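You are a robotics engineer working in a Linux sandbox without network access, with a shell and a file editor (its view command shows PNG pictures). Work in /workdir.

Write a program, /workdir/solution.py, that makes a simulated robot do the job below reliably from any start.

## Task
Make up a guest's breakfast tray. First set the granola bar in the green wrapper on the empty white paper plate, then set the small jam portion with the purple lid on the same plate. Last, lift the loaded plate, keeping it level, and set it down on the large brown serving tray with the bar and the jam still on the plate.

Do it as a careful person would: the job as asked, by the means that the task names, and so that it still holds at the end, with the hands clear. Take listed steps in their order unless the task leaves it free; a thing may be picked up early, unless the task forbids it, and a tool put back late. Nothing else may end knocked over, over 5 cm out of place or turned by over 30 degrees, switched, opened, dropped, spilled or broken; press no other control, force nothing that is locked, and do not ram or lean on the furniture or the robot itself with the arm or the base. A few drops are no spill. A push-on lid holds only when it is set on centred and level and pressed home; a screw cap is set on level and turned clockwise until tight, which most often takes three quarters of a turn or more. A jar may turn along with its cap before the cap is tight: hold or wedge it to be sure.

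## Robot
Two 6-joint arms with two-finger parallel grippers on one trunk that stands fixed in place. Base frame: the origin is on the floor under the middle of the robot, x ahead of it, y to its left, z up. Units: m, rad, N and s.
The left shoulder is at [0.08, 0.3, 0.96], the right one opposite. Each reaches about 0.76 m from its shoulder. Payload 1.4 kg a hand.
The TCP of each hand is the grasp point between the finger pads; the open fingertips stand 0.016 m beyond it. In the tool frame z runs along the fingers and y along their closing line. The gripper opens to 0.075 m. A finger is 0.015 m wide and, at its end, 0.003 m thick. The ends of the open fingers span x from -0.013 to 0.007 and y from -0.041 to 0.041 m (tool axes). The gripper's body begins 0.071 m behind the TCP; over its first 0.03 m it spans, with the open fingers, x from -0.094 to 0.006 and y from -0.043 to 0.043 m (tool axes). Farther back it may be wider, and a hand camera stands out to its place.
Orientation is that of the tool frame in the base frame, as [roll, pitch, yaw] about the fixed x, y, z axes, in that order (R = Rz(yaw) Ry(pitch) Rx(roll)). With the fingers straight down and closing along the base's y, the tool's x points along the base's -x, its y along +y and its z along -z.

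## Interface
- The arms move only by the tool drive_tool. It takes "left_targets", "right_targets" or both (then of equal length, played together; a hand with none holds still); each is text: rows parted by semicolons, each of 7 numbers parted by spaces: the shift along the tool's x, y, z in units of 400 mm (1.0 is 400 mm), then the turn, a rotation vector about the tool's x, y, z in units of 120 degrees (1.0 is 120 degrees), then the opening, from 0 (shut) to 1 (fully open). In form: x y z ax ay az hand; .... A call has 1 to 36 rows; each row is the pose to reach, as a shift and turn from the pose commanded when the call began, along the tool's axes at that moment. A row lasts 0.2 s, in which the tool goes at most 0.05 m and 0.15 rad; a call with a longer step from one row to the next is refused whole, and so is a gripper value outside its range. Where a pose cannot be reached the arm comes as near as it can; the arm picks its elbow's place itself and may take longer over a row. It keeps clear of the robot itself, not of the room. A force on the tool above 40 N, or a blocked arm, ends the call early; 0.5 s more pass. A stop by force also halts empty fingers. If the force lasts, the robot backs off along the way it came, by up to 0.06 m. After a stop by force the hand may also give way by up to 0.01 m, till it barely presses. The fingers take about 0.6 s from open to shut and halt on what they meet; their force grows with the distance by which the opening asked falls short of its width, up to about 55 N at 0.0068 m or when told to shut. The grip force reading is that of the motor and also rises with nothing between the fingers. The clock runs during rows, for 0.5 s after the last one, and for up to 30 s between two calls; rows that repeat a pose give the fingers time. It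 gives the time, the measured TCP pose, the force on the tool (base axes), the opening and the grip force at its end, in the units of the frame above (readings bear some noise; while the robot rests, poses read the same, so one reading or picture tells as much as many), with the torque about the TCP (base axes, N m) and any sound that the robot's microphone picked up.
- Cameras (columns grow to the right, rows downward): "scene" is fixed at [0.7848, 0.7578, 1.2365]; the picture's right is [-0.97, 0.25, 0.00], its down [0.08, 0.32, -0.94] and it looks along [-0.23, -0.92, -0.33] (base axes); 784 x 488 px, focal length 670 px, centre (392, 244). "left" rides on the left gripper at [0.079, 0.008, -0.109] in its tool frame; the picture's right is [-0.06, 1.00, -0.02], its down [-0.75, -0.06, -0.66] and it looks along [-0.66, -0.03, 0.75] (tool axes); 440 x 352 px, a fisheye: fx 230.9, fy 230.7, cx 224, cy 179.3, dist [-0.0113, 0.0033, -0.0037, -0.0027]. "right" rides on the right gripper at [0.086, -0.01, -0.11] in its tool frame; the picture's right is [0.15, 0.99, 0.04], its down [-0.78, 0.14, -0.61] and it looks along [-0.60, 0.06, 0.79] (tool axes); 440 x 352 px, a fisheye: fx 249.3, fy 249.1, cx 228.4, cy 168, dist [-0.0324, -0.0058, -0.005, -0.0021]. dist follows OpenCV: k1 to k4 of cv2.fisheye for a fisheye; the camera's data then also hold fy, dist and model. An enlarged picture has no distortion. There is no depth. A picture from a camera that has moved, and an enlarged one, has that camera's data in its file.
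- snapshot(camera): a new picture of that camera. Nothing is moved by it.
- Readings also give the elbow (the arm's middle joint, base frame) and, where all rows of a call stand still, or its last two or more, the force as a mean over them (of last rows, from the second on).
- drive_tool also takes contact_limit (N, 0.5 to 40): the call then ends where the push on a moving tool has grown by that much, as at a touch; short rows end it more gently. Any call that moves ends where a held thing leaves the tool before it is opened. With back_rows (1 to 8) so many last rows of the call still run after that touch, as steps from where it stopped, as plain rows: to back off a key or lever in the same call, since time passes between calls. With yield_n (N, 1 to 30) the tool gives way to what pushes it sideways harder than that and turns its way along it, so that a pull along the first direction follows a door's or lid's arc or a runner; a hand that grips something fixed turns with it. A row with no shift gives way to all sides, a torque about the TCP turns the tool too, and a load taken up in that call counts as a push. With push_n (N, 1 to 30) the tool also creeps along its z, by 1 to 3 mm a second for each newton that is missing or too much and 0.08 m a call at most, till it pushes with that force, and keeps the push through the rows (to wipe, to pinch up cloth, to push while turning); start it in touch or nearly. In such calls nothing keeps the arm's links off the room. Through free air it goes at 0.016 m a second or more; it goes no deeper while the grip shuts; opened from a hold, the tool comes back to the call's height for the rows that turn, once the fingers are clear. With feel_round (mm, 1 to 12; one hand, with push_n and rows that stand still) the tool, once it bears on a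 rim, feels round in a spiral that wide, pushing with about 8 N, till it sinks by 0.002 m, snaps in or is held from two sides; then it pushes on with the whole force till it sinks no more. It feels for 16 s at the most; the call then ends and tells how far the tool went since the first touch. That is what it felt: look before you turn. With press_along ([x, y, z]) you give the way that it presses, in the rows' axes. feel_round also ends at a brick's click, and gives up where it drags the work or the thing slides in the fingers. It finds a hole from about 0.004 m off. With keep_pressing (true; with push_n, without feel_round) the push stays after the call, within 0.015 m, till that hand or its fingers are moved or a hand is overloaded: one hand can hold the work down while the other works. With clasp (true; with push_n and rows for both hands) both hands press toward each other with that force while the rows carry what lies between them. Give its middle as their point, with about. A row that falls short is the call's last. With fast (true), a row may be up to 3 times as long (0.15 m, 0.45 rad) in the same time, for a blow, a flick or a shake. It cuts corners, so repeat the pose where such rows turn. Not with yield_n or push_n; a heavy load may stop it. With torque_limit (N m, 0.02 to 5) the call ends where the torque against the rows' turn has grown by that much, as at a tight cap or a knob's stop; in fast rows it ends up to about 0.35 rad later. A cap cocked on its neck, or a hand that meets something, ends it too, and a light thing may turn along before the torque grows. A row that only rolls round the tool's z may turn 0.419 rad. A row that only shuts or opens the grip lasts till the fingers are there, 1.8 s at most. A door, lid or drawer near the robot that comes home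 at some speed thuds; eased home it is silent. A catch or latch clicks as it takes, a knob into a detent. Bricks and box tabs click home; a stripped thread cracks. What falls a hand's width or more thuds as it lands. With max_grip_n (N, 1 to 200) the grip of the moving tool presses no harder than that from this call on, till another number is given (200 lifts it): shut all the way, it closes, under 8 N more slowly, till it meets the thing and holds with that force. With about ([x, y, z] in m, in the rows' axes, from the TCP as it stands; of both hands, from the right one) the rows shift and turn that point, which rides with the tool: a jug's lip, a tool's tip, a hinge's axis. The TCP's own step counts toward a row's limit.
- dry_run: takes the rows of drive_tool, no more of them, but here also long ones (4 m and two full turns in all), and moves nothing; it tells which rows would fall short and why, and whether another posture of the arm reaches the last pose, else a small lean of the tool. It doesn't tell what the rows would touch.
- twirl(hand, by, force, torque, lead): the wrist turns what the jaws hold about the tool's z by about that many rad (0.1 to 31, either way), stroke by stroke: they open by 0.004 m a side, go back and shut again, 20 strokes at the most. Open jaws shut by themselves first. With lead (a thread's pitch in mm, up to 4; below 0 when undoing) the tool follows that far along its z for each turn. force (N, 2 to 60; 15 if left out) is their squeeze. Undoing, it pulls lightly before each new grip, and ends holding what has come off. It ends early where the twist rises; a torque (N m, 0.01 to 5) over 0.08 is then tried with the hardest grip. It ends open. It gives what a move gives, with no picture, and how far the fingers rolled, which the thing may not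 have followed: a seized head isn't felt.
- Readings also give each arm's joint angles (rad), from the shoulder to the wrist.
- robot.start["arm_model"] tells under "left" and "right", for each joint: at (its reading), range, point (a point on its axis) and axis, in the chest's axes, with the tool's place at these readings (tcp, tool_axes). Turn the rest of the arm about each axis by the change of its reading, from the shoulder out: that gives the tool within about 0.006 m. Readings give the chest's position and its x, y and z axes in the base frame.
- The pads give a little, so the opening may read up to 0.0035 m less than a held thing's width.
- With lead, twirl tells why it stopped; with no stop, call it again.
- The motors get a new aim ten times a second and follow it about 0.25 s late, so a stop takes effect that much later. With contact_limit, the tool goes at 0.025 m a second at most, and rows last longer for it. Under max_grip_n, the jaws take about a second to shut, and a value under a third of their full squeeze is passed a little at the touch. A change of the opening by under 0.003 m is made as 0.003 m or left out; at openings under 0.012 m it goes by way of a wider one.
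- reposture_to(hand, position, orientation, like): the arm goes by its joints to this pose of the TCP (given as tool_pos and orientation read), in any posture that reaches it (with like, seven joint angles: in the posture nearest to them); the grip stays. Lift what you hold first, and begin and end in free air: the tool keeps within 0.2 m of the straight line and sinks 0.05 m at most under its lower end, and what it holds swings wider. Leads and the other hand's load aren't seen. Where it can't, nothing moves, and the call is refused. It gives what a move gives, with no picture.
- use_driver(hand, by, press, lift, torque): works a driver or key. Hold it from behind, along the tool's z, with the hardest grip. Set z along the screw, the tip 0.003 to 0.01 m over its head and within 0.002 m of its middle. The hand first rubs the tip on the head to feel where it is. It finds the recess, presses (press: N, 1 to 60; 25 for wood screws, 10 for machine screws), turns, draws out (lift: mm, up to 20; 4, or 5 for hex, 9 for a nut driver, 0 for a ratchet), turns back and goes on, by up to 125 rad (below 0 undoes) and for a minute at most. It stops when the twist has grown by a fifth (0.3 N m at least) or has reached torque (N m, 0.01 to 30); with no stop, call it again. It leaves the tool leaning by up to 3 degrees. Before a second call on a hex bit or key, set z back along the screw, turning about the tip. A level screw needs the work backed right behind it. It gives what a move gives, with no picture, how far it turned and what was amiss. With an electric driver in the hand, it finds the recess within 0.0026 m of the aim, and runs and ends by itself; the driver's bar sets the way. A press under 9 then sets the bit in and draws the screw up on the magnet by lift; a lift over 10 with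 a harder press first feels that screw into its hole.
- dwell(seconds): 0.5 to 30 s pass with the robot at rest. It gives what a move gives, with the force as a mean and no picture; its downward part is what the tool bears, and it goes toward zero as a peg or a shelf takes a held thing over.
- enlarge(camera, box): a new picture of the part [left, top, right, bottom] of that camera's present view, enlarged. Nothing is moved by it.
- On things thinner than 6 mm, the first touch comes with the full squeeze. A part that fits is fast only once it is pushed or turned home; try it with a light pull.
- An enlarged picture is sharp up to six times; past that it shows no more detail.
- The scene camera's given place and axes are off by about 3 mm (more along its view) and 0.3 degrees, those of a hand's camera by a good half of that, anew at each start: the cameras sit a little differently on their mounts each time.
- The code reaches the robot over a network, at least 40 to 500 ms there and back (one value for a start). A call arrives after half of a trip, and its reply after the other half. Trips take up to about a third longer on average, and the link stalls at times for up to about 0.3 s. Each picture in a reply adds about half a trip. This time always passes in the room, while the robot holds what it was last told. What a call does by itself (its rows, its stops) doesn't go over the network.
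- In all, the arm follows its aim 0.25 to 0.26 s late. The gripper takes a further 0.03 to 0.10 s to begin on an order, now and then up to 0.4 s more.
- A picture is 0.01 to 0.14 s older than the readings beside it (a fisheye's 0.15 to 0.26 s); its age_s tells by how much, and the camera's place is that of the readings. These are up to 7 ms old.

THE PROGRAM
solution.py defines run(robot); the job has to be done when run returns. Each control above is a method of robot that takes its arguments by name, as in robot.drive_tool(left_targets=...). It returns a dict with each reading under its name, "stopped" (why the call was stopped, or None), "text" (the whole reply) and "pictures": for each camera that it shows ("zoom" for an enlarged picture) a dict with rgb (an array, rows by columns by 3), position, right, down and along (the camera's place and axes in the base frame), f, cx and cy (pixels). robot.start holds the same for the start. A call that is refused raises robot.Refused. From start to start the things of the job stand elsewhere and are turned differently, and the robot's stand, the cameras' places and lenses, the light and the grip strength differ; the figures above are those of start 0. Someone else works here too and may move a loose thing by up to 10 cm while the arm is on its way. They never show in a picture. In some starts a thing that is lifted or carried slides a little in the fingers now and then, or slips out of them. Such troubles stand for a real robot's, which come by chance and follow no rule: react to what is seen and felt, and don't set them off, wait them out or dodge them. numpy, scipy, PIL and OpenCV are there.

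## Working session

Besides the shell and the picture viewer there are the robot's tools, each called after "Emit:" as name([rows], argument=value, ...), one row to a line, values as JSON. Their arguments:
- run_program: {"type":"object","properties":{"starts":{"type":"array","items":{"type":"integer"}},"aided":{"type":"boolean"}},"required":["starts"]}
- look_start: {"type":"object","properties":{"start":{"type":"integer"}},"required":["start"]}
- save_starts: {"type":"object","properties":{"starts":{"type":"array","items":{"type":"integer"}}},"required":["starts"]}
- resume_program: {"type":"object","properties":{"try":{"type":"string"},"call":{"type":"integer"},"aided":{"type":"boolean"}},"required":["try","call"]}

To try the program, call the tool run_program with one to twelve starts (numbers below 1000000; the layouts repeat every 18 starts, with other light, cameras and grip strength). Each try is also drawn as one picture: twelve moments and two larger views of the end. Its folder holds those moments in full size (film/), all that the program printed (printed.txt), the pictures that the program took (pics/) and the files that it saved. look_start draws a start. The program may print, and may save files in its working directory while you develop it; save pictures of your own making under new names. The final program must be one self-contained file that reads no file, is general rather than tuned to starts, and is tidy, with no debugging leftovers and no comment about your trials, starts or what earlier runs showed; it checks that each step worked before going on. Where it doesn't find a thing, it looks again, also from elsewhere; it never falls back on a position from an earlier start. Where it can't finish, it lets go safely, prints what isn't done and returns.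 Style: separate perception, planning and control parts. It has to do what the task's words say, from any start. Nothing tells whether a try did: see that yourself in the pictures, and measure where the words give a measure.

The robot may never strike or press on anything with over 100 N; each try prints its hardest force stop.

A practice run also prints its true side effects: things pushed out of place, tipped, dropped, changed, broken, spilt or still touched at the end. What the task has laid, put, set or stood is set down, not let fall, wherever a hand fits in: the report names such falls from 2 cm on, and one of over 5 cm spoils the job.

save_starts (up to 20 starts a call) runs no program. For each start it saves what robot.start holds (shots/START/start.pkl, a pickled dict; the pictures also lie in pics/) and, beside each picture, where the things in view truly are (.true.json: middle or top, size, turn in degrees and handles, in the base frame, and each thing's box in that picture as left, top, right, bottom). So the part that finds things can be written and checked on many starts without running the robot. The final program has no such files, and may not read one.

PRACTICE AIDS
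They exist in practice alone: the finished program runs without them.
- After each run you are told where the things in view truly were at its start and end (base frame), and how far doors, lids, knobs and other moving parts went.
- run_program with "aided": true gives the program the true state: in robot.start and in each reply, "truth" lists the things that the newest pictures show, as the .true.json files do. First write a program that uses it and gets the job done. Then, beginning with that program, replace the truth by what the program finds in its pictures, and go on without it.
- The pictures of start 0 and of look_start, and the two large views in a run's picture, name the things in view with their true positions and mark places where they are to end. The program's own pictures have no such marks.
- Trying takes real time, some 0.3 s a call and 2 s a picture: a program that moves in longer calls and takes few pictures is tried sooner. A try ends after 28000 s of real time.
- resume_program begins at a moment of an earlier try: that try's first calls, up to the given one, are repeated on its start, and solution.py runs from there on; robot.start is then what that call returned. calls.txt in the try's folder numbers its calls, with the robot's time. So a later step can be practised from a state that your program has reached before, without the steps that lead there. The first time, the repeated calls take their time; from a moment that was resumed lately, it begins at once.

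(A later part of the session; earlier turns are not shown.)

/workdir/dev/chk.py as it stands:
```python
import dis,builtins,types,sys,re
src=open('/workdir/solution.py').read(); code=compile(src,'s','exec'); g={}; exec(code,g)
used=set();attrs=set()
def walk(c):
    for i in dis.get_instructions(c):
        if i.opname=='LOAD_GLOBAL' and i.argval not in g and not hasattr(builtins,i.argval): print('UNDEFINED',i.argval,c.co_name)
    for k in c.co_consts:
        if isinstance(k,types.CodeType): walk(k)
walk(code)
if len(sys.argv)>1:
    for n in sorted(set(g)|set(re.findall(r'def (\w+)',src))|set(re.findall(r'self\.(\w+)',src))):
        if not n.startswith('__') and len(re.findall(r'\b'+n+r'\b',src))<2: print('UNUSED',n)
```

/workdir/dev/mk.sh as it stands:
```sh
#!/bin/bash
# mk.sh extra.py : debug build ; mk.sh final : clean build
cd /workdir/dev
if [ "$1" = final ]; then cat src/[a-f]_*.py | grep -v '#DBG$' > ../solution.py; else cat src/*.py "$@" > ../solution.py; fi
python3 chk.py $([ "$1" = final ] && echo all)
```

Emit:
run_program(starts=[336,337,338,339,340,341,342,343,344,345,346,347])

```text
start 336: the program ran to its end; ended at 186 s after 108 calls; force stops 0; side effects: none; picture: runs/098_start336/film.png
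truly, at the start (base frame, m): granola bar middle [0.62, 0.213, 0.88], turned 31.0 degrees; paper plate middle [0.54, -0.074, 0.881], turned -19.0 degrees; jam portion middle [0.598, 0.079, 0.879], turned -147.0 degrees; serving tray middle [0.578, -0.497, 0.881], turned -92.0 degrees; upper cutlery drawer middle [0.601, -0.593, 0.662], slid to 0.0 (shut 0.0, open 0.42); crockery cupboard door middle [0.523, 0.146, 0.488], turned to 0.0 degrees (shut 0.0, open 100.0)
truly, at the end (base frame, m): granola bar middle [0.623, -0.505, 0.894], turned -102.0 degrees; paper plate middle [0.589, -0.502, 0.889], turned -82.0 degrees; jam portion middle [0.567, -0.493, 0.892], turned 178.0 degrees; serving tray middle [0.578, -0.497, 0.881], turned -92.0 degrees; plastic cup middle [0.859, 0.333, 0.915], turned 71.0 degrees; upper cutlery drawer middle [0.601, -0.593, 0.662], slid to 0.0 (shut 0.0, open 0.42)
truly, parts that move: upper cutlery drawer slides from 0 (shut) to 420 (open) mm: 0 at the start, 0 to 0 on the way, 0 at the end; crockery cupboard door turns from 0 (shut) to 100 (open) degrees: 0 at the start, 0 to 0 on the way, 0 at the end
Done: the plate stands on the tray with the granola bar and the jam on it.

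start 337: the program ran to its end; ended at 179 s after 110 calls; force stops 0; side effects: none; picture: runs/098_start337/film.png
truly, at the start (base frame, m): granola bar middle [0.68, 0.302, 0.882], turned 128.0 degrees; paper plate middle [0.584, 0.091, 0.882], turned 10.0 degrees; jam portion middle [0.558, 0.26, 0.881], turned -14.0 degrees; serving tray middle [0.701, -0.235, 0.883], turned 94.0 degrees; crockery cupboard door middle [0.445, 0.267, 0.49], turned to 16.9 degrees (shut 0.0, open 100.0); upper cutlery drawer middle [0.75, -0.424, 0.664], slid to 0.0 (shut 0.0, open 0.42)
truly, at the end (base frame, m): granola bar middle [0.727, -0.235, 0.895], turned 95.0 degrees; paper plate middle [0.702, -0.238, 0.89], turned -46.0 degrees; jam portion middle [0.666, -0.247, 0.894], turned -158.0 degrees; serving tray middle [0.701, -0.235, 0.883], turned 94.0 degrees; plastic cup middle [0.83, 0.461, 0.918], turned 56.0 degrees
truly, parts that move: crockery cupboard door turns from 0 (shut) to 100 (open) degrees: 16.9 at the start, 16.9 to 16.9 on the way, 16.9 at the end; upper cutlery drawer slides from 0 (shut) to 420 (open) mm: 0 at the start, 0 to 0 on the way, 0 at the end
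Done: the plate stands on the tray with the granola bar and the jam on it.

start 338: the program ran to its end; ended at 199 s after 147 calls; force stops 0; side effects: none; picture: runs/098_start338/film.png
truly, at the start (base frame, m): granola bar middle [0.6, 0.286, 0.876], turned -178.0 degrees; paper plate middle [0.583, -0.004, 0.876], turned -106.0 degrees; jam portion middle [0.568, 0.206, 0.874], turned -121.0 degrees; serving tray middle [0.725, -0.353, 0.877], turned -104.0 degrees; upper cutlery drawer middle [0.671, -0.489, 0.658], slid to 0.0 (shut 0.0, open 0.42); crockery cupboard door middle [0.545, 0.243, 0.483], turned to 0.0 degrees (shut 0.0, open 100.0)
truly, at the end (base frame, m): granola bar middle [0.695, -0.363, 0.889], turned 132.0 degrees; paper plate middle [0.723, -0.35, 0.884], turned -131.0 degrees; jam portion middle [0.74, -0.328, 0.888], turned -147.0 degrees; serving tray middle [0.725, -0.353, 0.877], turned -104.0 degrees; plastic cup middle [0.833, 0.486, 0.915], turned 37.0 degrees
truly, parts that move: upper cutlery drawer slides from 0 (shut) to 420 (open) mm: 0 at the start, 0 to 0 on the way, 0 at the end; crockery cupboard door turns from 0 (shut) to 100 (open) degrees: 0 at the start, 0 to 0 on the way, 0 at the end
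Done: the plate stands on the tray with the granola bar and the jam on it.

start 339: the program ran to its end; ended at 159 s after 124 calls; force stops 0; side effects: none; picture: runs/098_start339/film.png
truly, at the start (base frame, m): granola bar middle [0.624, 0.203, 0.878], turned -142.0 degrees; paper plate middle [0.621, 0.02, 0.878], turned 12.0 degrees; jam portion middle [0.724, 0.186, 0.876], turned 83.0 degrees; serving tray middle [0.729, -0.314, 0.879], turned -81.0 degrees; upper cutlery drawer middle [0.666, -0.495, 0.66], slid to 0.0498 (shut 0.0, open 0.42); plastic fork tray middle [0.755, -0.357, 0.636], turned -93.0 degrees
truly, at the end (base frame, m): granola bar middle [0.694, -0.337, 0.891], turned 103.0 degrees; paper plate middle [0.722, -0.33, 0.886], turned -40.0 degrees; jam portion middle [0.745, -0.316, 0.89], turned -5.0 degrees; serving tray middle [0.729, -0.314, 0.879], turned -81.0 degrees
truly, parts that move: upper cutlery drawer slides from 0 (shut) to 420 (open) mm: 49.8 at the start, 49.8 to 49.8 on the way, 49.8 at the end; crockery cupboard door turns from 0 (shut) to 100 (open) degrees: 0 at the start, 0 to 0 on the way, 0 at the end
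Done: the plate stands on the tray with the granola bar and the jam on it.

start 340: the program ran to its end; ended at 152 s after 116 calls; force stops 0; side effects: none; picture: runs/098_start340/film.png
truly, at the start (base frame, m): granola bar middle [0.591, 0.404, 0.881], turned 103.0 degrees; paper plate middle [0.598, 0.04, 0.881], turned -6.0 degrees; jam portion middle [0.688, 0.201, 0.88], turned 95.0 degrees; serving tray middle [0.738, -0.285, 0.882], turned 96.0 degrees
truly, at the end (base frame, m): granola bar middle [0.721, -0.282, 0.894], turned 108.0 degrees; paper plate middle [0.738, -0.287, 0.889], turned -59.0 degrees; jam portion middle [0.774, -0.276, 0.893], turned -1.0 degrees; serving tray middle [0.738, -0.285, 0.882], turned 96.0 degrees; plastic cup middle [0.817, 0.425, 0.92], turned 66.0 degrees
truly, parts that move: crockery cupboard door turns from 0 (shut) to 100 (open) degrees: 15.9 at the start, 15.9 to 15.9 on the way, 15.9 at the end; upper cutlery drawer slides from 0 (shut) to 420 (open) mm: 0 at the start, 0 to 0 on the way, 0 at the end
Done: the plate stands on the tray with the granola bar and the jam on it.

start 341: the program ran to its end; ended at 200 s after 119 calls; force stops 0; side effects: none; picture: runs/098_start341/film.png
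truly, at the start (base frame, m): granola bar middle [0.581, 0.39, 0.865], turned -42.0 degrees; paper plate middle [0.633, 0.096, 0.865], turned -1.0 degrees; jam portion middle [0.574, 0.288, 0.864], turned 25.0 degrees; serving tray middle [0.755, -0.33, 0.866], turned 178.0 degrees
truly, at the end (base frame, m): granola bar middle [0.738, -0.339, 0.878], turned -39.0 degrees; paper plate middle [0.755, -0.325, 0.873], turned -22.0 degrees; jam portion middle [0.771, -0.302, 0.877], turned 30.0 degrees; serving tray middle [0.755, -0.33, 0.866], turned 178.0 degrees
truly, parts that move: crockery cupboard door turns from 0 (shut) to 100 (open) degrees: 13.5 at the start, 13.5 to 13.5 on the way, 13.5 at the end; upper cutlery drawer slides from 0 (shut) to 420 (open) mm: 0 at the start, 0 to 0 on the way, 0 at the end
Done: the plate stands on the tray with the granola bar and the jam on it.

start 342: the program ran to its end; ended at 146 s after 109 calls; force stops 0; side effects: none; picture: runs/098_start342/film.png
truly, at the start (base frame, m): granola bar middle [0.638, 0.21, 0.872], turned -77.0 degrees; paper plate middle [0.537, 0.028, 0.873], turned -17.0 degrees; jam portion middle [0.503, 0.225, 0.871], turned -74.0 degrees; serving tray middle [0.705, -0.324, 0.873], turned -102.0 degrees; plastic cup middle [0.748, 0.445, 0.911], turned 29.0 degrees; upper cutlery drawer middle [0.679, -0.481, 0.654], slid to 0.0 (shut 0.0, open 0.42); crockery cupboard door middle [0.487, 0.238, 0.48], turned to 0.0 degrees (shut 0.0, open 100.0)
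truly, at the end (base frame, m): granola bar middle [0.689, -0.339, 0.886], turned -49.0 degrees; paper plate middle [0.703, -0.318, 0.881], turned -38.0 degrees; jam portion middle [0.715, -0.297, 0.884], turned -156.0 degrees; serving tray middle [0.705, -0.324, 0.873], turned -102.0 degrees; plastic cup middle [0.748, 0.445, 0.911], turned 29.0 degrees
truly, parts that move: upper cutlery drawer slides from 0 (shut) to 420 (open) mm: 0 at the start, 0 to 0 on the way, 0 at the end; crockery cupboard door turns from 0 (shut) to 100 (open) degrees: 0 at the start, 0 to 0 on the way, 0 at the end
Done: the plate stands on the tray with the granola bar and the jam on it.

start 343: the program ran to its end; ended at 184 s after 108 calls; force stops 0; side effects: none; picture: runs/098_start343/film.png
truly, at the start (base frame, m): granola bar middle [0.531, 0.408, 0.871], turned -58.0 degrees; paper plate middle [0.603, 0.091, 0.872], turned 1.0 degrees; jam portion middle [0.61, 0.313, 0.87], turned 151.0 degrees; serving tray middle [0.745, -0.249, 0.872], turned -97.0 degrees
truly, at the end (base frame, m): granola bar middle [0.756, -0.227, 0.885], turned -40.0 degrees; paper plate middle [0.741, -0.248, 0.88], turned -11.0 degrees; jam portion middle [0.728, -0.282, 0.884], turned 66.0 degrees; serving tray middle [0.745, -0.249, 0.872], turned -97.0 degrees
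truly, parts that move: crockery cupboard door turns from 0 (shut) to 100 (open) degrees: 0 at the start, 0 to 0 on the way, 0 at the end; upper cutlery drawer slides from 0 (shut) to 420 (open) mm: 0 at the start, 0 to 0 on the way, 0 at the end
Done: the plate stands on the tray with the granola bar and the jam on it.

start 344: the program ran to its end; ended at 183 s after 113 calls; force stops 0; side effects: none; picture: runs/098_start344/film.png
truly, at the start (base frame, m): granola bar middle [0.642, 0.194, 0.868], turned 125.0 degrees; paper plate middle [0.635, -0.051, 0.869], turned 11.0 degrees; jam portion middle [0.672, 0.099, 0.867], turned -32.0 degrees; serving tray middle [0.739, -0.441, 0.869], turned -92.0 degrees
truly, at the end (base frame, m): granola bar middle [0.721, -0.429, 0.882], turned 90.0 degrees; paper plate middle [0.736, -0.44, 0.877], turned -43.0 degrees; jam portion middle [0.781, -0.413, 0.881], turned -122.0 degrees; serving tray middle [0.739, -0.441, 0.869], turned -92.0 degrees
truly, parts that move: crockery cupboard door turns from 0 (shut) to 100 (open) degrees: 0 at the start, 0 to 0 on the way, 0 at the end; upper cutlery drawer slides from 0 (shut) to 420 (open) mm: 0 at the start, 0 to 0 on the way, 0 at the end
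Done: the plate stands on the tray with the granola bar and the jam on it.

start 345: the program ran to its end; ended at 176 s after 111 calls; force stops 0; side effects: none; picture: runs/098_start345/film.png
truly, at the start (base frame, m): granola bar middle [0.631, 0.41, 0.877], turned 173.0 degrees; paper plate middle [0.595, 0.055, 0.878], turned 12.0 degrees; jam portion middle [0.621, 0.313, 0.877], turned -135.0 degrees; serving tray middle [0.638, -0.36, 0.878], turned 94.0 degrees; upper cutlery drawer middle [0.72, -0.456, 0.659], slid to 0.0 (shut 0.0, open 0.42)
truly, at the end (base frame, m): granola bar middle [0.616, -0.384, 0.891], turned 136.0 degrees; paper plate middle [0.643, -0.361, 0.886], turned -8.0 degrees; jam portion middle [0.653, -0.338, 0.89], turned -141.0 degrees; serving tray middle [0.638, -0.36, 0.878], turned 94.0 degrees
truly, parts that move: upper cutlery drawer slides from 0 (shut) to 420 (open) mm: 0 at the start, 0 to 0 on the way, 0 at the end; crockery cupboard door turns from 0 (shut) to 100 (open) degrees: 16.4 at the start, 16.4 to 16.4 on the way, 16.4 at the end
Done: the plate stands on the tray with the granola bar and the jam on it.

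start 346: the program ran to its end; ended at 177 s after 126 calls; force stops 0; side effects: none; picture: runs/098_start346/film.png
truly, at the start (base frame, m): granola bar middle [0.668, 0.303, 0.878], turned -13.0 degrees; paper plate middle [0.589, 0.036, 0.878], turned -13.0 degrees; jam portion middle [0.661, 0.185, 0.877], turned -47.0 degrees; serving tray middle [0.734, -0.331, 0.879], turned 79.0 degrees; upper cutlery drawer middle [0.713, -0.497, 0.66], slid to 0.0 (shut 0.0, open 0.42); crockery cupboard door middle [0.558, 0.23, 0.486], turned to 0.0 degrees (shut 0.0, open 100.0)
truly, at the end (base frame, m): granola bar middle [0.726, -0.325, 0.891], turned -28.0 degrees; paper plate middle [0.74, -0.323, 0.886], turned -29.0 degrees; jam portion middle [0.747, -0.282, 0.89], turned -73.0 degrees; serving tray middle [0.734, -0.331, 0.879], turned 79.0 degrees; plastic cup middle [0.834, 0.386, 0.913], turned 88.0 degrees
truly, parts that move: upper cutlery drawer slides from 0 (shut) to 420 (open) mm: 0 at the start, 0 to 0 on the way, 0 at the end; crockery cupboard door turns from 0 (shut) to 100 (open) degrees: 0 at the start, 0 to 0 on the way, 0 at the end
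Done: the plate stands on the tray with the granola bar and the jam on it.

start 347: the program ran to its end; ended at 208 s after 140 calls; force stops 0; side effects: none; picture: runs/098_start347/film.png
truly, at the start (base frame, m): granola bar middle [0.661, 0.325, 0.866], turned 39.0 degrees; paper plate middle [0.596, -0.014, 0.866], turned -13.0 degrees; jam portion middle [0.75, 0.145, 0.865], turned 117.0 degrees; serving tray middle [0.635, -0.419, 0.867], turned 12.0 degrees
truly, at the end (base frame, m): granola bar middle [0.651, -0.404, 0.879], turned -50.0 degrees; paper plate middle [0.629, -0.419, 0.874], turned -33.0 degrees; jam portion middle [0.612, -0.437, 0.879], turned 58.0 degrees; serving tray middle [0.636, -0.42, 0.867], turned 12.0 degrees; plastic cup middle [0.882, 0.336, 0.902], turned 52.0 degrees
truly, parts that move: crockery cupboard door turns from 0 (shut) to 100 (open) degrees: 16.6 at the start, 16.6 to 16.6 on the way, 16.6 at the end; upper cutlery drawer slides from 0 (shut) to 420 (open) mm: 0 at the start, 0 to 0 on the way, 0 at the end
Done: the plate stands on the tray with the granola bar and the jam on it.
```

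Emit:
run_program(starts=[348,349,350,351,352,353,354,355,356,357,358,359])

```text
start 348: the program ran to its end; ended at 173 s after 123 calls; force stops 0; side effects: none; picture: runs/099_start348/film.png
truly, at the start (base frame, m): granola bar middle [0.543, 0.289, 0.869], turned 173.0 degrees; paper plate middle [0.553, 0.086, 0.87], turned -5.0 degrees; jam portion middle [0.664, 0.33, 0.868], turned -116.0 degrees; serving tray middle [0.68, -0.353, 0.87], turned 14.0 degrees; upper cutlery drawer middle [0.713, -0.412, 0.651], slid to 0.0 (shut 0.0, open 0.42)
truly, at the end (base frame, m): granola bar middle [0.681, -0.364, 0.883], turned 132.0 degrees; paper plate middle [0.695, -0.347, 0.878], turned -27.0 degrees; jam portion middle [0.729, -0.332, 0.882], turned -155.0 degrees; serving tray middle [0.68, -0.353, 0.87], turned 14.0 degrees
truly, parts that move: upper cutlery drawer slides from 0 (shut) to 420 (open) mm: 0 at the start, 0 to 0 on the way, 0 at the end; crockery cupboard door turns from 0 (shut) to 100 (open) degrees: 0 at the start, 0 to 0 on the way, 0 at the end
Done: the plate stands on the tray with the granola bar and the jam on it.

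start 349: the program ran to its end; ended at 267 s after 202 calls; force stops 0; side effects: none; picture: runs/099_start349/film.png
truly, at the start (base frame, m): granola bar middle [0.59, 0.297, 0.867], turned 114.0 degrees; paper plate middle [0.625, 0.01, 0.868], turned 100.0 degrees; jam portion middle [0.633, 0.18, 0.866], turned -114.0 degrees; serving tray middle [0.73, -0.358, 0.868], turned 90.0 degrees; upper cutlery drawer middle [0.72, -0.507, 0.649], slid to 0.0 (shut 0.0, open 0.42)
truly, at the end (base frame, m): granola bar middle [0.749, -0.379, 0.881], turned 80.0 degrees; paper plate middle [0.73, -0.368, 0.876], turned 40.0 degrees; jam portion middle [0.701, -0.359, 0.88], turned -168.0 degrees; serving tray middle [0.73, -0.358, 0.868], turned 90.0 degrees; plastic cup middle [0.819, 0.412, 0.904], turned 28.0 degrees
truly, parts that move: upper cutlery drawer slides from 0 (shut) to 420 (open) mm: 0 at the start, 0 to 0 on the way, 0 at the end; crockery cupboard door turns from 0 (shut) to 100 (open) degrees: 14.7 at the start, 14.7 to 14.7 on the way, 14.7 at the end
Done: the plate stands on the tray with the granola bar and the jam on it.

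start 350: the program ran to its end; ended at 188 s after 132 calls; force stops 0; side effects: none; picture: runs/099_start350/film.png
truly, at the start (base frame, m): granola bar middle [0.515, 0.358, 0.875], turned -109.0 degrees; paper plate middle [0.578, 0.138, 0.876], turned -171.0 degrees; jam portion middle [0.585, 0.383, 0.875], turned -1.0 degrees; serving tray middle [0.727, -0.167, 0.876], turned -174.0 degrees; upper cutlery drawer middle [0.67, -0.387, 0.658], slid to 0.0837 (shut 0.0, open 0.42); plastic fork middle [0.709, -0.239, 0.627], turned -83.0 degrees; plastic fork middle [0.735, -0.237, 0.627], turned -83.0 degrees; plastic fork tray middle [0.735, -0.236, 0.633], turned -84.0 degrees; plastic fork middle [0.727, -0.399, 0.627], turned -83.0 degrees; plastic fork middle [0.693, -0.081, 0.627], turned -83.0 degrees
truly, at the end (base frame, m): granola bar middle [0.764, -0.144, 0.889], turned 138.0 degrees; paper plate middle [0.737, -0.164, 0.884], turned 176.0 degrees; jam portion middle [0.729, -0.184, 0.888], turned -123.0 degrees; serving tray middle [0.727, -0.167, 0.876], turned -174.0 degrees; plastic cup middle [0.794, 0.512, 0.911], turned 37.0 degrees
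truly, parts that move: upper cutlery drawer slides from 0 (shut) to 420 (open) mm: 83.7 at the start, 83.7 to 83.7 on the way, 83.7 at the end; crockery cupboard door turns from 0 (shut) to 100 (open) degrees: 0 at the start, 0 to 0 on the way, 0 at the end
Done: the plate stands on the tray with the granola bar and the jam on it.

start 351: the program ran to its end; ended at 148 s after 107 calls; force stops 0; side effects: none; picture: runs/099_start351/film.png
truly, at the start (base frame, m): granola bar middle [0.678, 0.293, 0.866], turned -61.0 degrees; paper plate middle [0.548, 0.037, 0.866], turned 9.0 degrees; jam portion middle [0.554, 0.334, 0.865], turned 75.0 degrees; serving tray middle [0.616, -0.345, 0.867], turned -66.0 degrees; upper cutlery drawer middle [0.644, -0.497, 0.648], slid to 0.0 (shut 0.0, open 0.42)
truly, at the end (base frame, m): granola bar middle [0.598, -0.365, 0.879], turned -73.0 degrees; paper plate middle [0.618, -0.355, 0.874], turned -33.0 degrees; jam portion middle [0.666, -0.366, 0.878], turned -37.0 degrees; serving tray middle [0.616, -0.345, 0.867], turned -66.0 degrees; plastic cup middle [0.775, 0.467, 0.902], turned 31.0 degrees; upper cutlery drawer middle [0.644, -0.497, 0.648], slid to 0.0 (shut 0.0, open 0.42)
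truly, parts that move: upper cutlery drawer slides from 0 (shut) to 420 (open) mm: 0 at the start, 0 to 0 on the way, 0 at the end; crockery cupboard door turns from 0 (shut) to 100 (open) degrees: 0 at the start, 0 to 0 on the way, 0 at the end
Done: the plate stands on the tray with the granola bar and the jam on it.

start 352: the program ran to its end; ended at 153 s after 105 calls; force stops 0; side effects: none; picture: runs/099_start352/film.png
truly, at the start (base frame, m): granola bar middle [0.523, 0.32, 0.869], turned 95.0 degrees; paper plate middle [0.532, 0.009, 0.87], turned 1.0 degrees; jam portion middle [0.524, 0.189, 0.868], turned -114.0 degrees; serving tray middle [0.692, -0.327, 0.87], turned 78.0 degrees; upper cutlery drawer middle [0.671, -0.501, 0.652], slid to 0.0 (shut 0.0, open 0.42)
truly, at the end (base frame, m): granola bar middle [0.668, -0.344, 0.883], turned 138.0 degrees; paper plate middle [0.687, -0.324, 0.878], turned -19.0 degrees; jam portion middle [0.714, -0.309, 0.882], turned -149.0 degrees; serving tray middle [0.692, -0.327, 0.87], turned 78.0 degrees; plastic cup middle [0.762, 0.443, 0.906], turned 40.0 degrees
truly, parts that move: upper cutlery drawer slides from 0 (shut) to 420 (open) mm: 0 at the start, 0 to 0 on the way, 0 at the end; crockery cupboard door turns from 0 (shut) to 100 (open) degrees: 0 at the start, 0 to 0 on the way, 0 at the end
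Done: the plate stands on the tray with the granola bar and the jam on it.

start 353: the program ran to its end; ended at 169 s after 108 calls; force stops 0; side effects: none; picture: runs/099_start353/film.png
truly, at the start (base frame, m): granola bar middle [0.653, 0.269, 0.883], turned 35.0 degrees; paper plate middle [0.597, -0.031, 0.883], turned 172.0 degrees; jam portion middle [0.581, 0.127, 0.881], turned -84.0 degrees; serving tray middle [0.699, -0.378, 0.884], turned -79.0 degrees; upper cutlery drawer middle [0.698, -0.538, 0.665], slid to 0.0 (shut 0.0, open 0.42); crockery cupboard door middle [0.562, 0.192, 0.49], turned to 0.0 degrees (shut 0.0, open 100.0)
truly, at the end (base frame, m): granola bar middle [0.738, -0.367, 0.896], turned -63.0 degrees; paper plate middle [0.714, -0.378, 0.891], turned 130.0 degrees; jam portion middle [0.673, -0.372, 0.895], turned -136.0 degrees; serving tray middle [0.699, -0.378, 0.884], turned -79.0 degrees; plastic cup middle [0.892, 0.356, 0.92], turned 71.0 degrees
truly, parts that move: upper cutlery drawer slides from 0 (shut) to 420 (open) mm: 0 at the start, 0 to 0 on the way, 0 at the end; crockery cupboard door turns from 0 (shut) to 100 (open) degrees: 0 at the start, 0 to 0 on the way, 0 at the end
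Done: the plate stands on the tray with the granola bar and the jam on it.

start 354: the program ran to its end; ended at 168 s after 103 calls; force stops 0; side effects: none; picture: runs/099_start354/film.png
truly, at the start (base frame, m): granola bar middle [0.62, 0.213, 0.88], turned 31.0 degrees; paper plate middle [0.54, -0.074, 0.881], turned -19.0 degrees; jam portion middle [0.598, 0.079, 0.879], turned -147.0 degrees; serving tray middle [0.578, -0.497, 0.881], turned -92.0 degrees; upper cutlery drawer middle [0.601, -0.593, 0.662], slid to 0.0 (shut 0.0, open 0.42); crockery cupboard door middle [0.523, 0.146, 0.488], turned to 0.0 degrees (shut 0.0, open 100.0)
truly, at the end (base frame, m): granola bar middle [0.62, -0.491, 0.894], turned -86.0 degrees; paper plate middle [0.591, -0.491, 0.889], turned -76.0 degrees; jam portion middle [0.564, -0.487, 0.892], turned -159.0 degrees; serving tray middle [0.578, -0.497, 0.881], turned -92.0 degrees; plastic cup middle [0.859, 0.333, 0.915], turned 71.0 degrees; upper cutlery drawer middle [0.601, -0.593, 0.662], slid to 0.0 (shut 0.0, open 0.42)
truly, parts that move: upper cutlery drawer slides from 0 (shut) to 420 (open) mm: 0 at the start, 0 to 0 on the way, 0 at the end; crockery cupboard door turns from 0 (shut) to 100 (open) degrees: 0 at the start, 0 to 0 on the way, 0 at the end
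Done: the plate stands on the tray with the granola bar and the jam on it.

start 355: the program ran to its end; ended at 168 s after 114 calls; force stops 0; side effects: none; picture: runs/099_start355/film.png
truly, at the start (base frame, m): granola bar middle [0.68, 0.302, 0.882], turned 128.0 degrees; paper plate middle [0.584, 0.091, 0.882], turned 10.0 degrees; jam portion middle [0.558, 0.26, 0.881], turned -14.0 degrees; serving tray middle [0.701, -0.235, 0.883], turned 94.0 degrees; crockery cupboard door middle [0.445, 0.267, 0.49], turned to 16.9 degrees (shut 0.0, open 100.0); upper cutlery drawer middle [0.75, -0.424, 0.664], slid to 0.0 (shut 0.0, open 0.42)
truly, at the end (base frame, m): granola bar middle [0.729, -0.229, 0.895], turned 103.0 degrees; paper plate middle [0.703, -0.233, 0.89], turned -41.0 degrees; jam portion middle [0.664, -0.234, 0.894], turned -143.0 degrees; serving tray middle [0.701, -0.235, 0.883], turned 94.0 degrees; plastic cup middle [0.83, 0.461, 0.918], turned 56.0 degrees
truly, parts that move: crockery cupboard door turns from 0 (shut) to 100 (open) degrees: 16.9 at the start, 16.9 to 16.9 on the way, 16.9 at the end; upper cutlery drawer slides from 0 (shut) to 420 (open) mm: 0 at the start, 0 to 0 on the way, 0 at the end
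Done: the plate stands on the tray with the granola bar and the jam on it.

start 356: the program ran to its end; ended at 180 s after 110 calls; force stops 0; side effects: none; picture: runs/099_start356/film.png
truly, at the start (base frame, m): granola bar middle [0.6, 0.286, 0.876], turned -178.0 degrees; paper plate middle [0.583, -0.004, 0.876], turned -106.0 degrees; jam portion middle [0.568, 0.206, 0.874], turned -121.0 degrees; serving tray middle [0.725, -0.353, 0.877], turned -104.0 degrees; upper cutlery drawer middle [0.671, -0.489, 0.658], slid to 0.0 (shut 0.0, open 0.42); crockery cupboard door middle [0.545, 0.243, 0.483], turned to 0.0 degrees (shut 0.0, open 100.0)
truly, at the end (base frame, m): granola bar middle [0.736, -0.323, 0.889], turned 132.0 degrees; paper plate middle [0.719, -0.344, 0.884], turned -125.0 degrees; jam portion middle [0.683, -0.351, 0.888], turned -129.0 degrees; serving tray middle [0.725, -0.353, 0.877], turned -104.0 degrees; plastic cup middle [0.833, 0.486, 0.915], turned 37.0 degrees
truly, parts that move: upper cutlery drawer slides from 0 (shut) to 420 (open) mm: 0 at the start, 0 to 0 on the way, 0 at the end; crockery cupboard door turns from 0 (shut) to 100 (open) degrees: 0 at the start, 0 to 0 on the way, 0 at the end
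Done: the plate stands on the tray with the granola bar and the jam on it.

start 357: the program ran to its end; ended at 182 s after 117 calls; force stops 0; side effects: none; picture: runs/099_start357/film.png
truly, at the start (base frame, m): granola bar middle [0.624, 0.203, 0.878], turned -142.0 degrees; paper plate middle [0.621, 0.02, 0.878], turned 12.0 degrees; jam portion middle [0.724, 0.186, 0.876], turned 83.0 degrees; serving tray middle [0.729, -0.314, 0.879], turned -81.0 degrees; upper cutlery drawer middle [0.666, -0.495, 0.66], slid to 0.0498 (shut 0.0, open 0.42); plastic fork tray middle [0.755, -0.357, 0.636], turned -93.0 degrees
truly, at the end (base frame, m): granola bar middle [0.692, -0.334, 0.891], turned 103.0 degrees; paper plate middle [0.72, -0.33, 0.886], turned -39.0 degrees; jam portion middle [0.749, -0.333, 0.89], turned -11.0 degrees; serving tray middle [0.729, -0.314, 0.879], turned -81.0 degrees
truly, parts that move: upper cutlery drawer slides from 0 (shut) to 420 (open) mm: 49.8 at the start, 49.8 to 49.8 on the way, 49.8 at the end; crockery cupboard door turns from 0 (shut) to 100 (open) degrees: 0 at the start, 0 to 0 on the way, 0 at the end
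Done: the plate stands on the tray with the granola bar and the jam on it.

start 358: the program ran to its end; ended at 228 s after 138 calls; force stops 0; side effects: none; picture: runs/099_start358/film.png
truly, at the start (base frame, m): granola bar middle [0.591, 0.404, 0.881], turned 103.0 degrees; paper plate middle [0.598, 0.04, 0.881], turned -6.0 degrees; jam portion middle [0.688, 0.201, 0.88], turned 95.0 degrees; serving tray middle [0.738, -0.285, 0.882], turned 96.0 degrees
truly, at the end (base frame, m): granola bar middle [0.728, -0.295, 0.894], turned 96.0 degrees; paper plate middle [0.744, -0.297, 0.889], turned -61.0 degrees; jam portion middle [0.781, -0.289, 0.893], turned -15.0 degrees; serving tray middle [0.738, -0.285, 0.882], turned 96.0 degrees; plastic cup middle [0.817, 0.425, 0.92], turned 66.0 degrees
truly, parts that move: upper cutlery drawer slides from 0 (shut) to 420 (open) mm: 0 at the start, 0 to 0 on the way, 0 at the end
Done: the plate stands on the tray with the granola bar and the jam on it.

start 359: the program ran to its end; ended at 176 s after 120 calls; force stops 0; side effects: none; picture: runs/099_start359/film.png
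truly, at the start (base frame, m): granola bar middle [0.581, 0.39, 0.865], turned -42.0 degrees; paper plate middle [0.633, 0.096, 0.865], turned -1.0 degrees; jam portion middle [0.574, 0.288, 0.864], turned 25.0 degrees; serving tray middle [0.755, -0.33, 0.866], turned 178.0 degrees
truly, at the end (base frame, m): granola bar middle [0.734, -0.341, 0.878], turned -48.0 degrees; paper plate middle [0.757, -0.329, 0.873], turned -22.0 degrees; jam portion middle [0.773, -0.3, 0.877], turned 39.0 degrees; serving tray middle [0.755, -0.33, 0.866], turned 178.0 degrees
truly, parts that move: crockery cupboard door turns from 0 (shut) to 100 (open) degrees: 13.5 at the start, 13.5 to 13.5 on the way, 13.5 at the end; upper cutlery drawer slides from 0 (shut) to 420 (open) mm: 0 at the start, 0 to 0 on the way, 0 at the end
Done: the plate stands on the tray with the granola bar and the jam on it.
```

View /workdir/runs/099_start349/film.png

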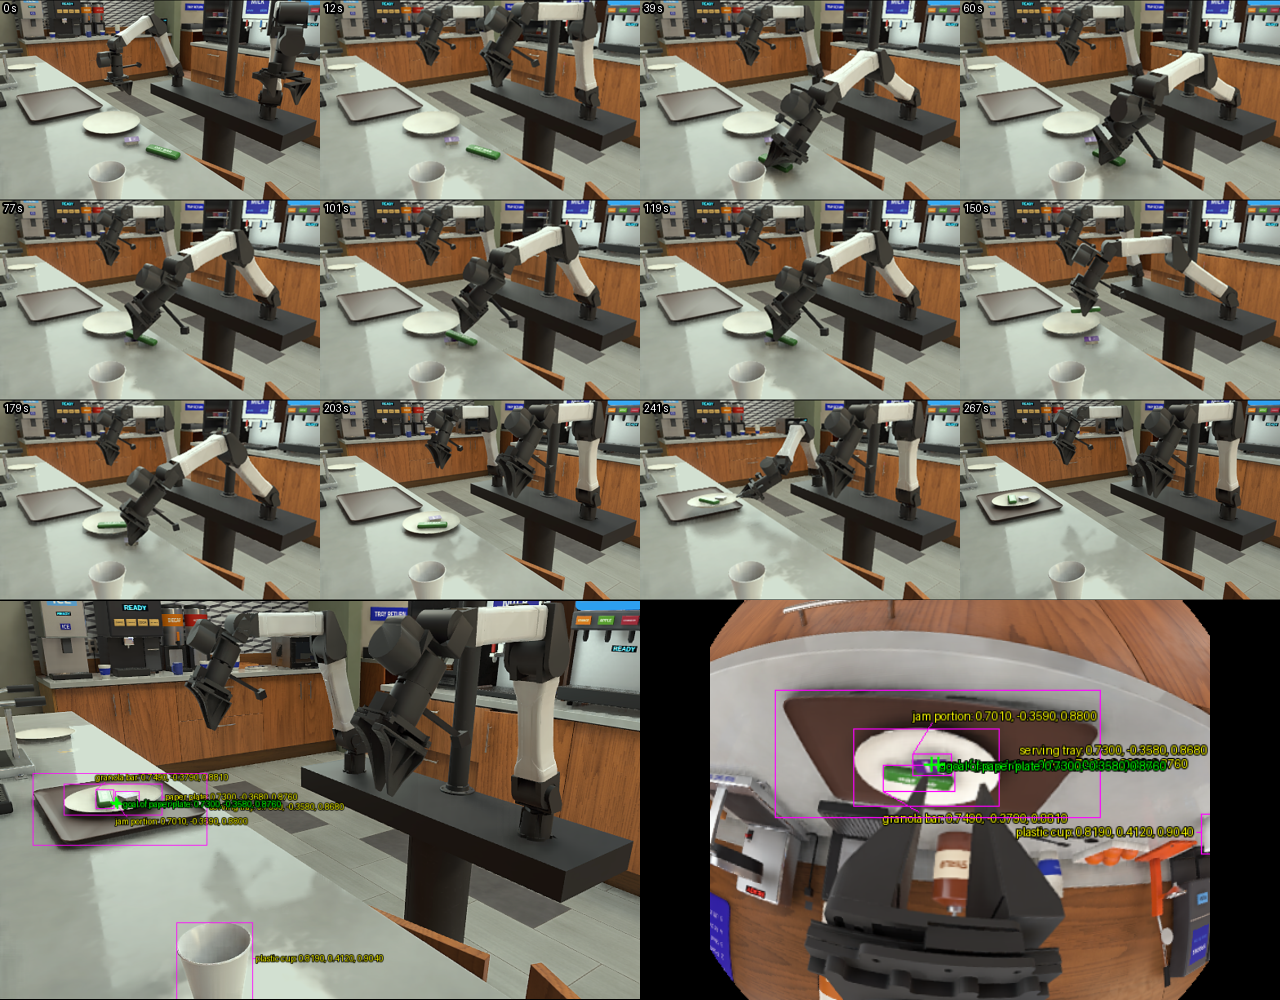

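```bash
cd /workdir/runs; for d in 091_* 092_* 098_* 099_*; do echo -n "${d#*start}: "; ls $d/pics/*.png | sed -E 's/.*_(.).*\.png/\1/' | tail -n +4 | tr -d '\n'; echo; done | paste - - | column -t
```

```text
bash: column: command not found
```

```bash
cd /workdir/dev; cat > quiet.py <<'EOF'


def closeup(*a, **k):
    pass


def watch(*a, **k):
    pass
EOF
./mk.sh quiet.py && python3 -c "import sys; sys.path.insert(0,'..'); import solution"; cd ../runs; for d in 091_* 092_* 098_* 099_*; do echo -n "${d#*start}: "; ls $d/pics/*.png | sed -E 's/.*_(.).*\.png/\1/' | tail -n +4 | tr -d '\n'; echo; done | paste - -; cd 099_start349;  python3 -c "
from PIL import Image
import glob
fs=sorted(glob.glob('pics/*_left.png'))[1:21]
ims=[Image.open(f).convert('RGB').resize((330,264)) for f in fs]
W,H=ims[0].size
M=Image.new('RGB',(W*5,H*4))
for i,im in enumerate(ims): M.paste(im,((i%5)*W,(i//5)*H))
M.save('/workdir/dev/m349.png')"
```

```text
312: slllllllllrsrrsrsrsr	313: slllllllllrsrrsrsr
314: sllllllllllrsrrrsrsr	315: slllllllllllrsrrsrsr
316: sllllllllllllrsrrsrsr	317: slllllllllrsrrsrsr
318: sllllllllllllrsrrsrsrsrsr	319: slllllllllrsrrsrsrsrsrsr
320: sllllllllllllrsrrsrsrr	321: slllllllllllllrsrrsrsrsr
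322: sllllllllllllrsrrsrsr	323: sllllllllllllrsrrsrsr
324: sllllllllllrsrrsrsr	325: sllllllllllrsrrsrsr
326: slllllllllrsrrsrsrr	327: slllllllllllrsrrsrsr
328: slllllllllllrsrrrsrsr	329: sllllllllllllrsrrsrsr
330: sllllllllllllllllrrrrr	331: slllllllllrsrrsrsr
332: sllllllllllrsrrrsrsrrr	333: slllllllllllrsrrsrsr
334: slllllllllrsrrsrsr	335: slllllllllrsrrsrsr
336: sllllllllllrsrrsrsr	337: slllllllllrsrrsrsrsr
338: slllllllllllllllrsrrsrsr	339: sllllllllllllrsrrsrsr
340: sllllllllllllrsrrsrsr	341: sllllllllllllrsrrsrsr
342: sllllllllllrsrrsrsr	343: slllllllllrsrrsrsr
344: slllllllllrsrrsrsrsrr	345: slllllllllrsrrsrsr
346: slllllllllrsrrrsrsrsrsr	347: slllllllllllllllrsrrsrsr
348: sllllllllllllrsrrsrsr	349: sllllllllllllllllllllllllllllllllllllllrsrrsrsr
350: slllllllllllllrsrrsrsrr	351: sllllllllllrsrrsrsr
352: slllllllllrsrrsrsr	353: slllllllllrsrrsrsr
354: slllllllllrsrrsrsr	355: sllllllllllrsrrsrsrsrr
356: slllllllllrsrrsrsr	357: slllllllllrsrrsrsr
358: slllllllllllllllrsrrsrsr	359: slllllllllrsrrsrsrr
```

View /workdir/dev/m349.png

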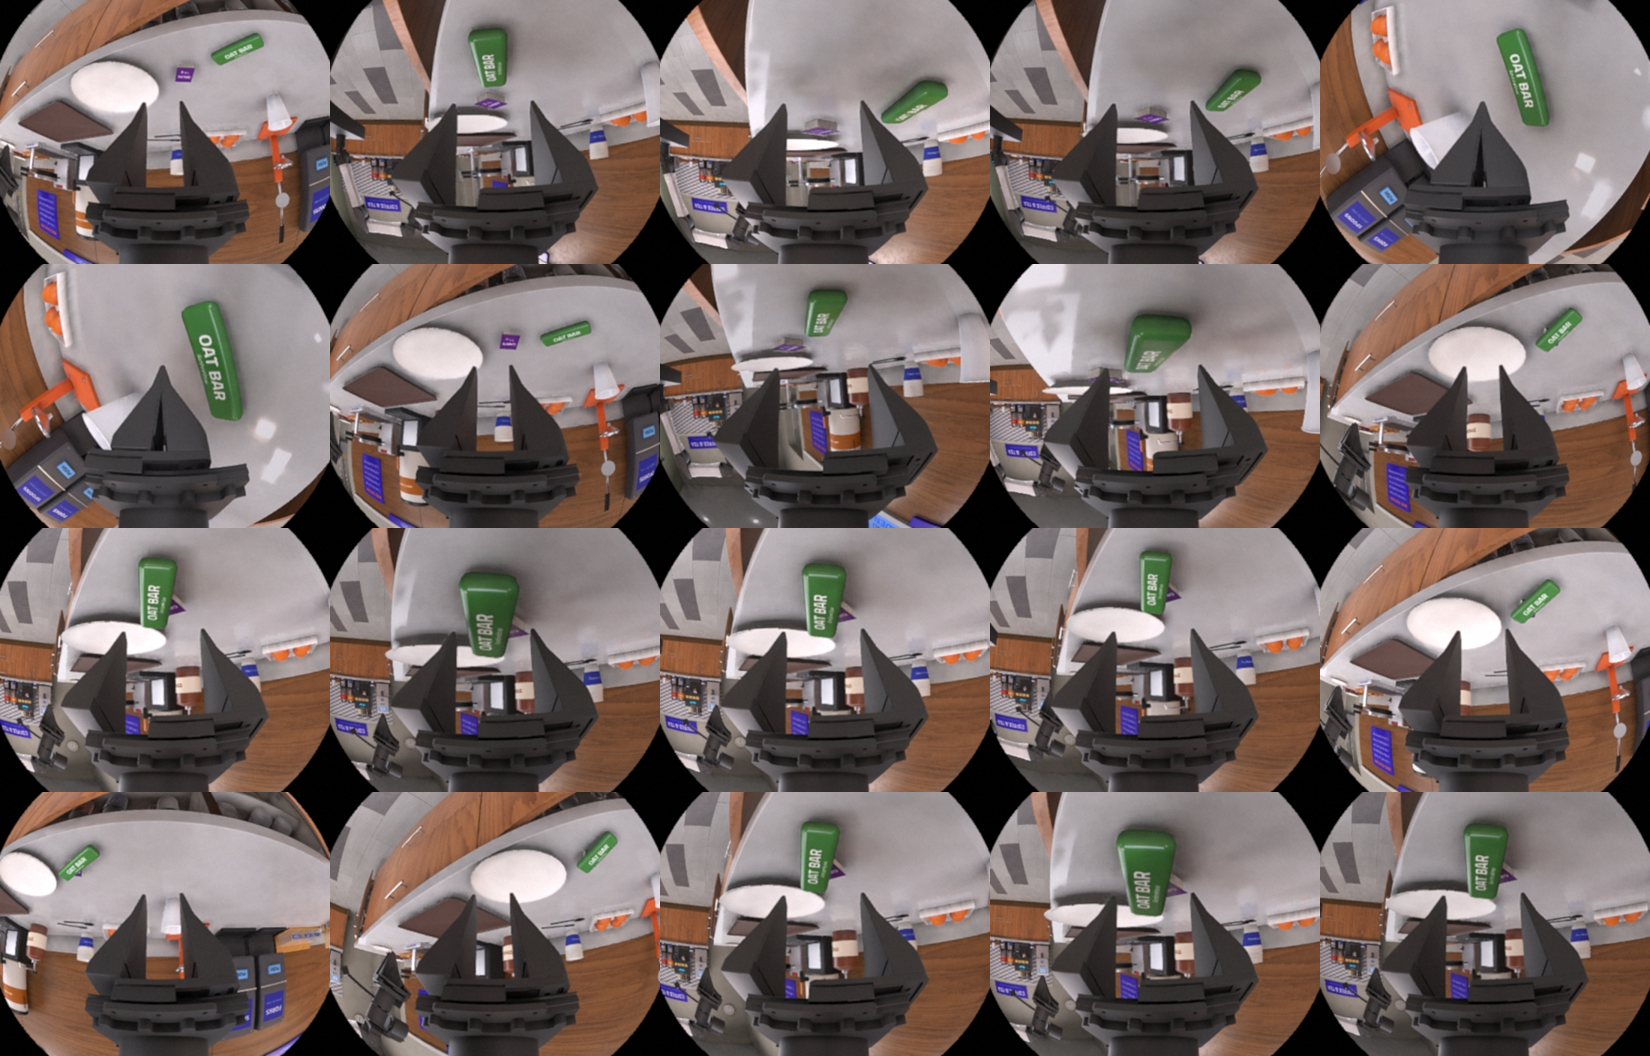

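```bash
cd /workdir/dev; ./mk.sh final; cmp final_v3.py ../solution.py && echo same
```

```text
UNUSED run
same
```

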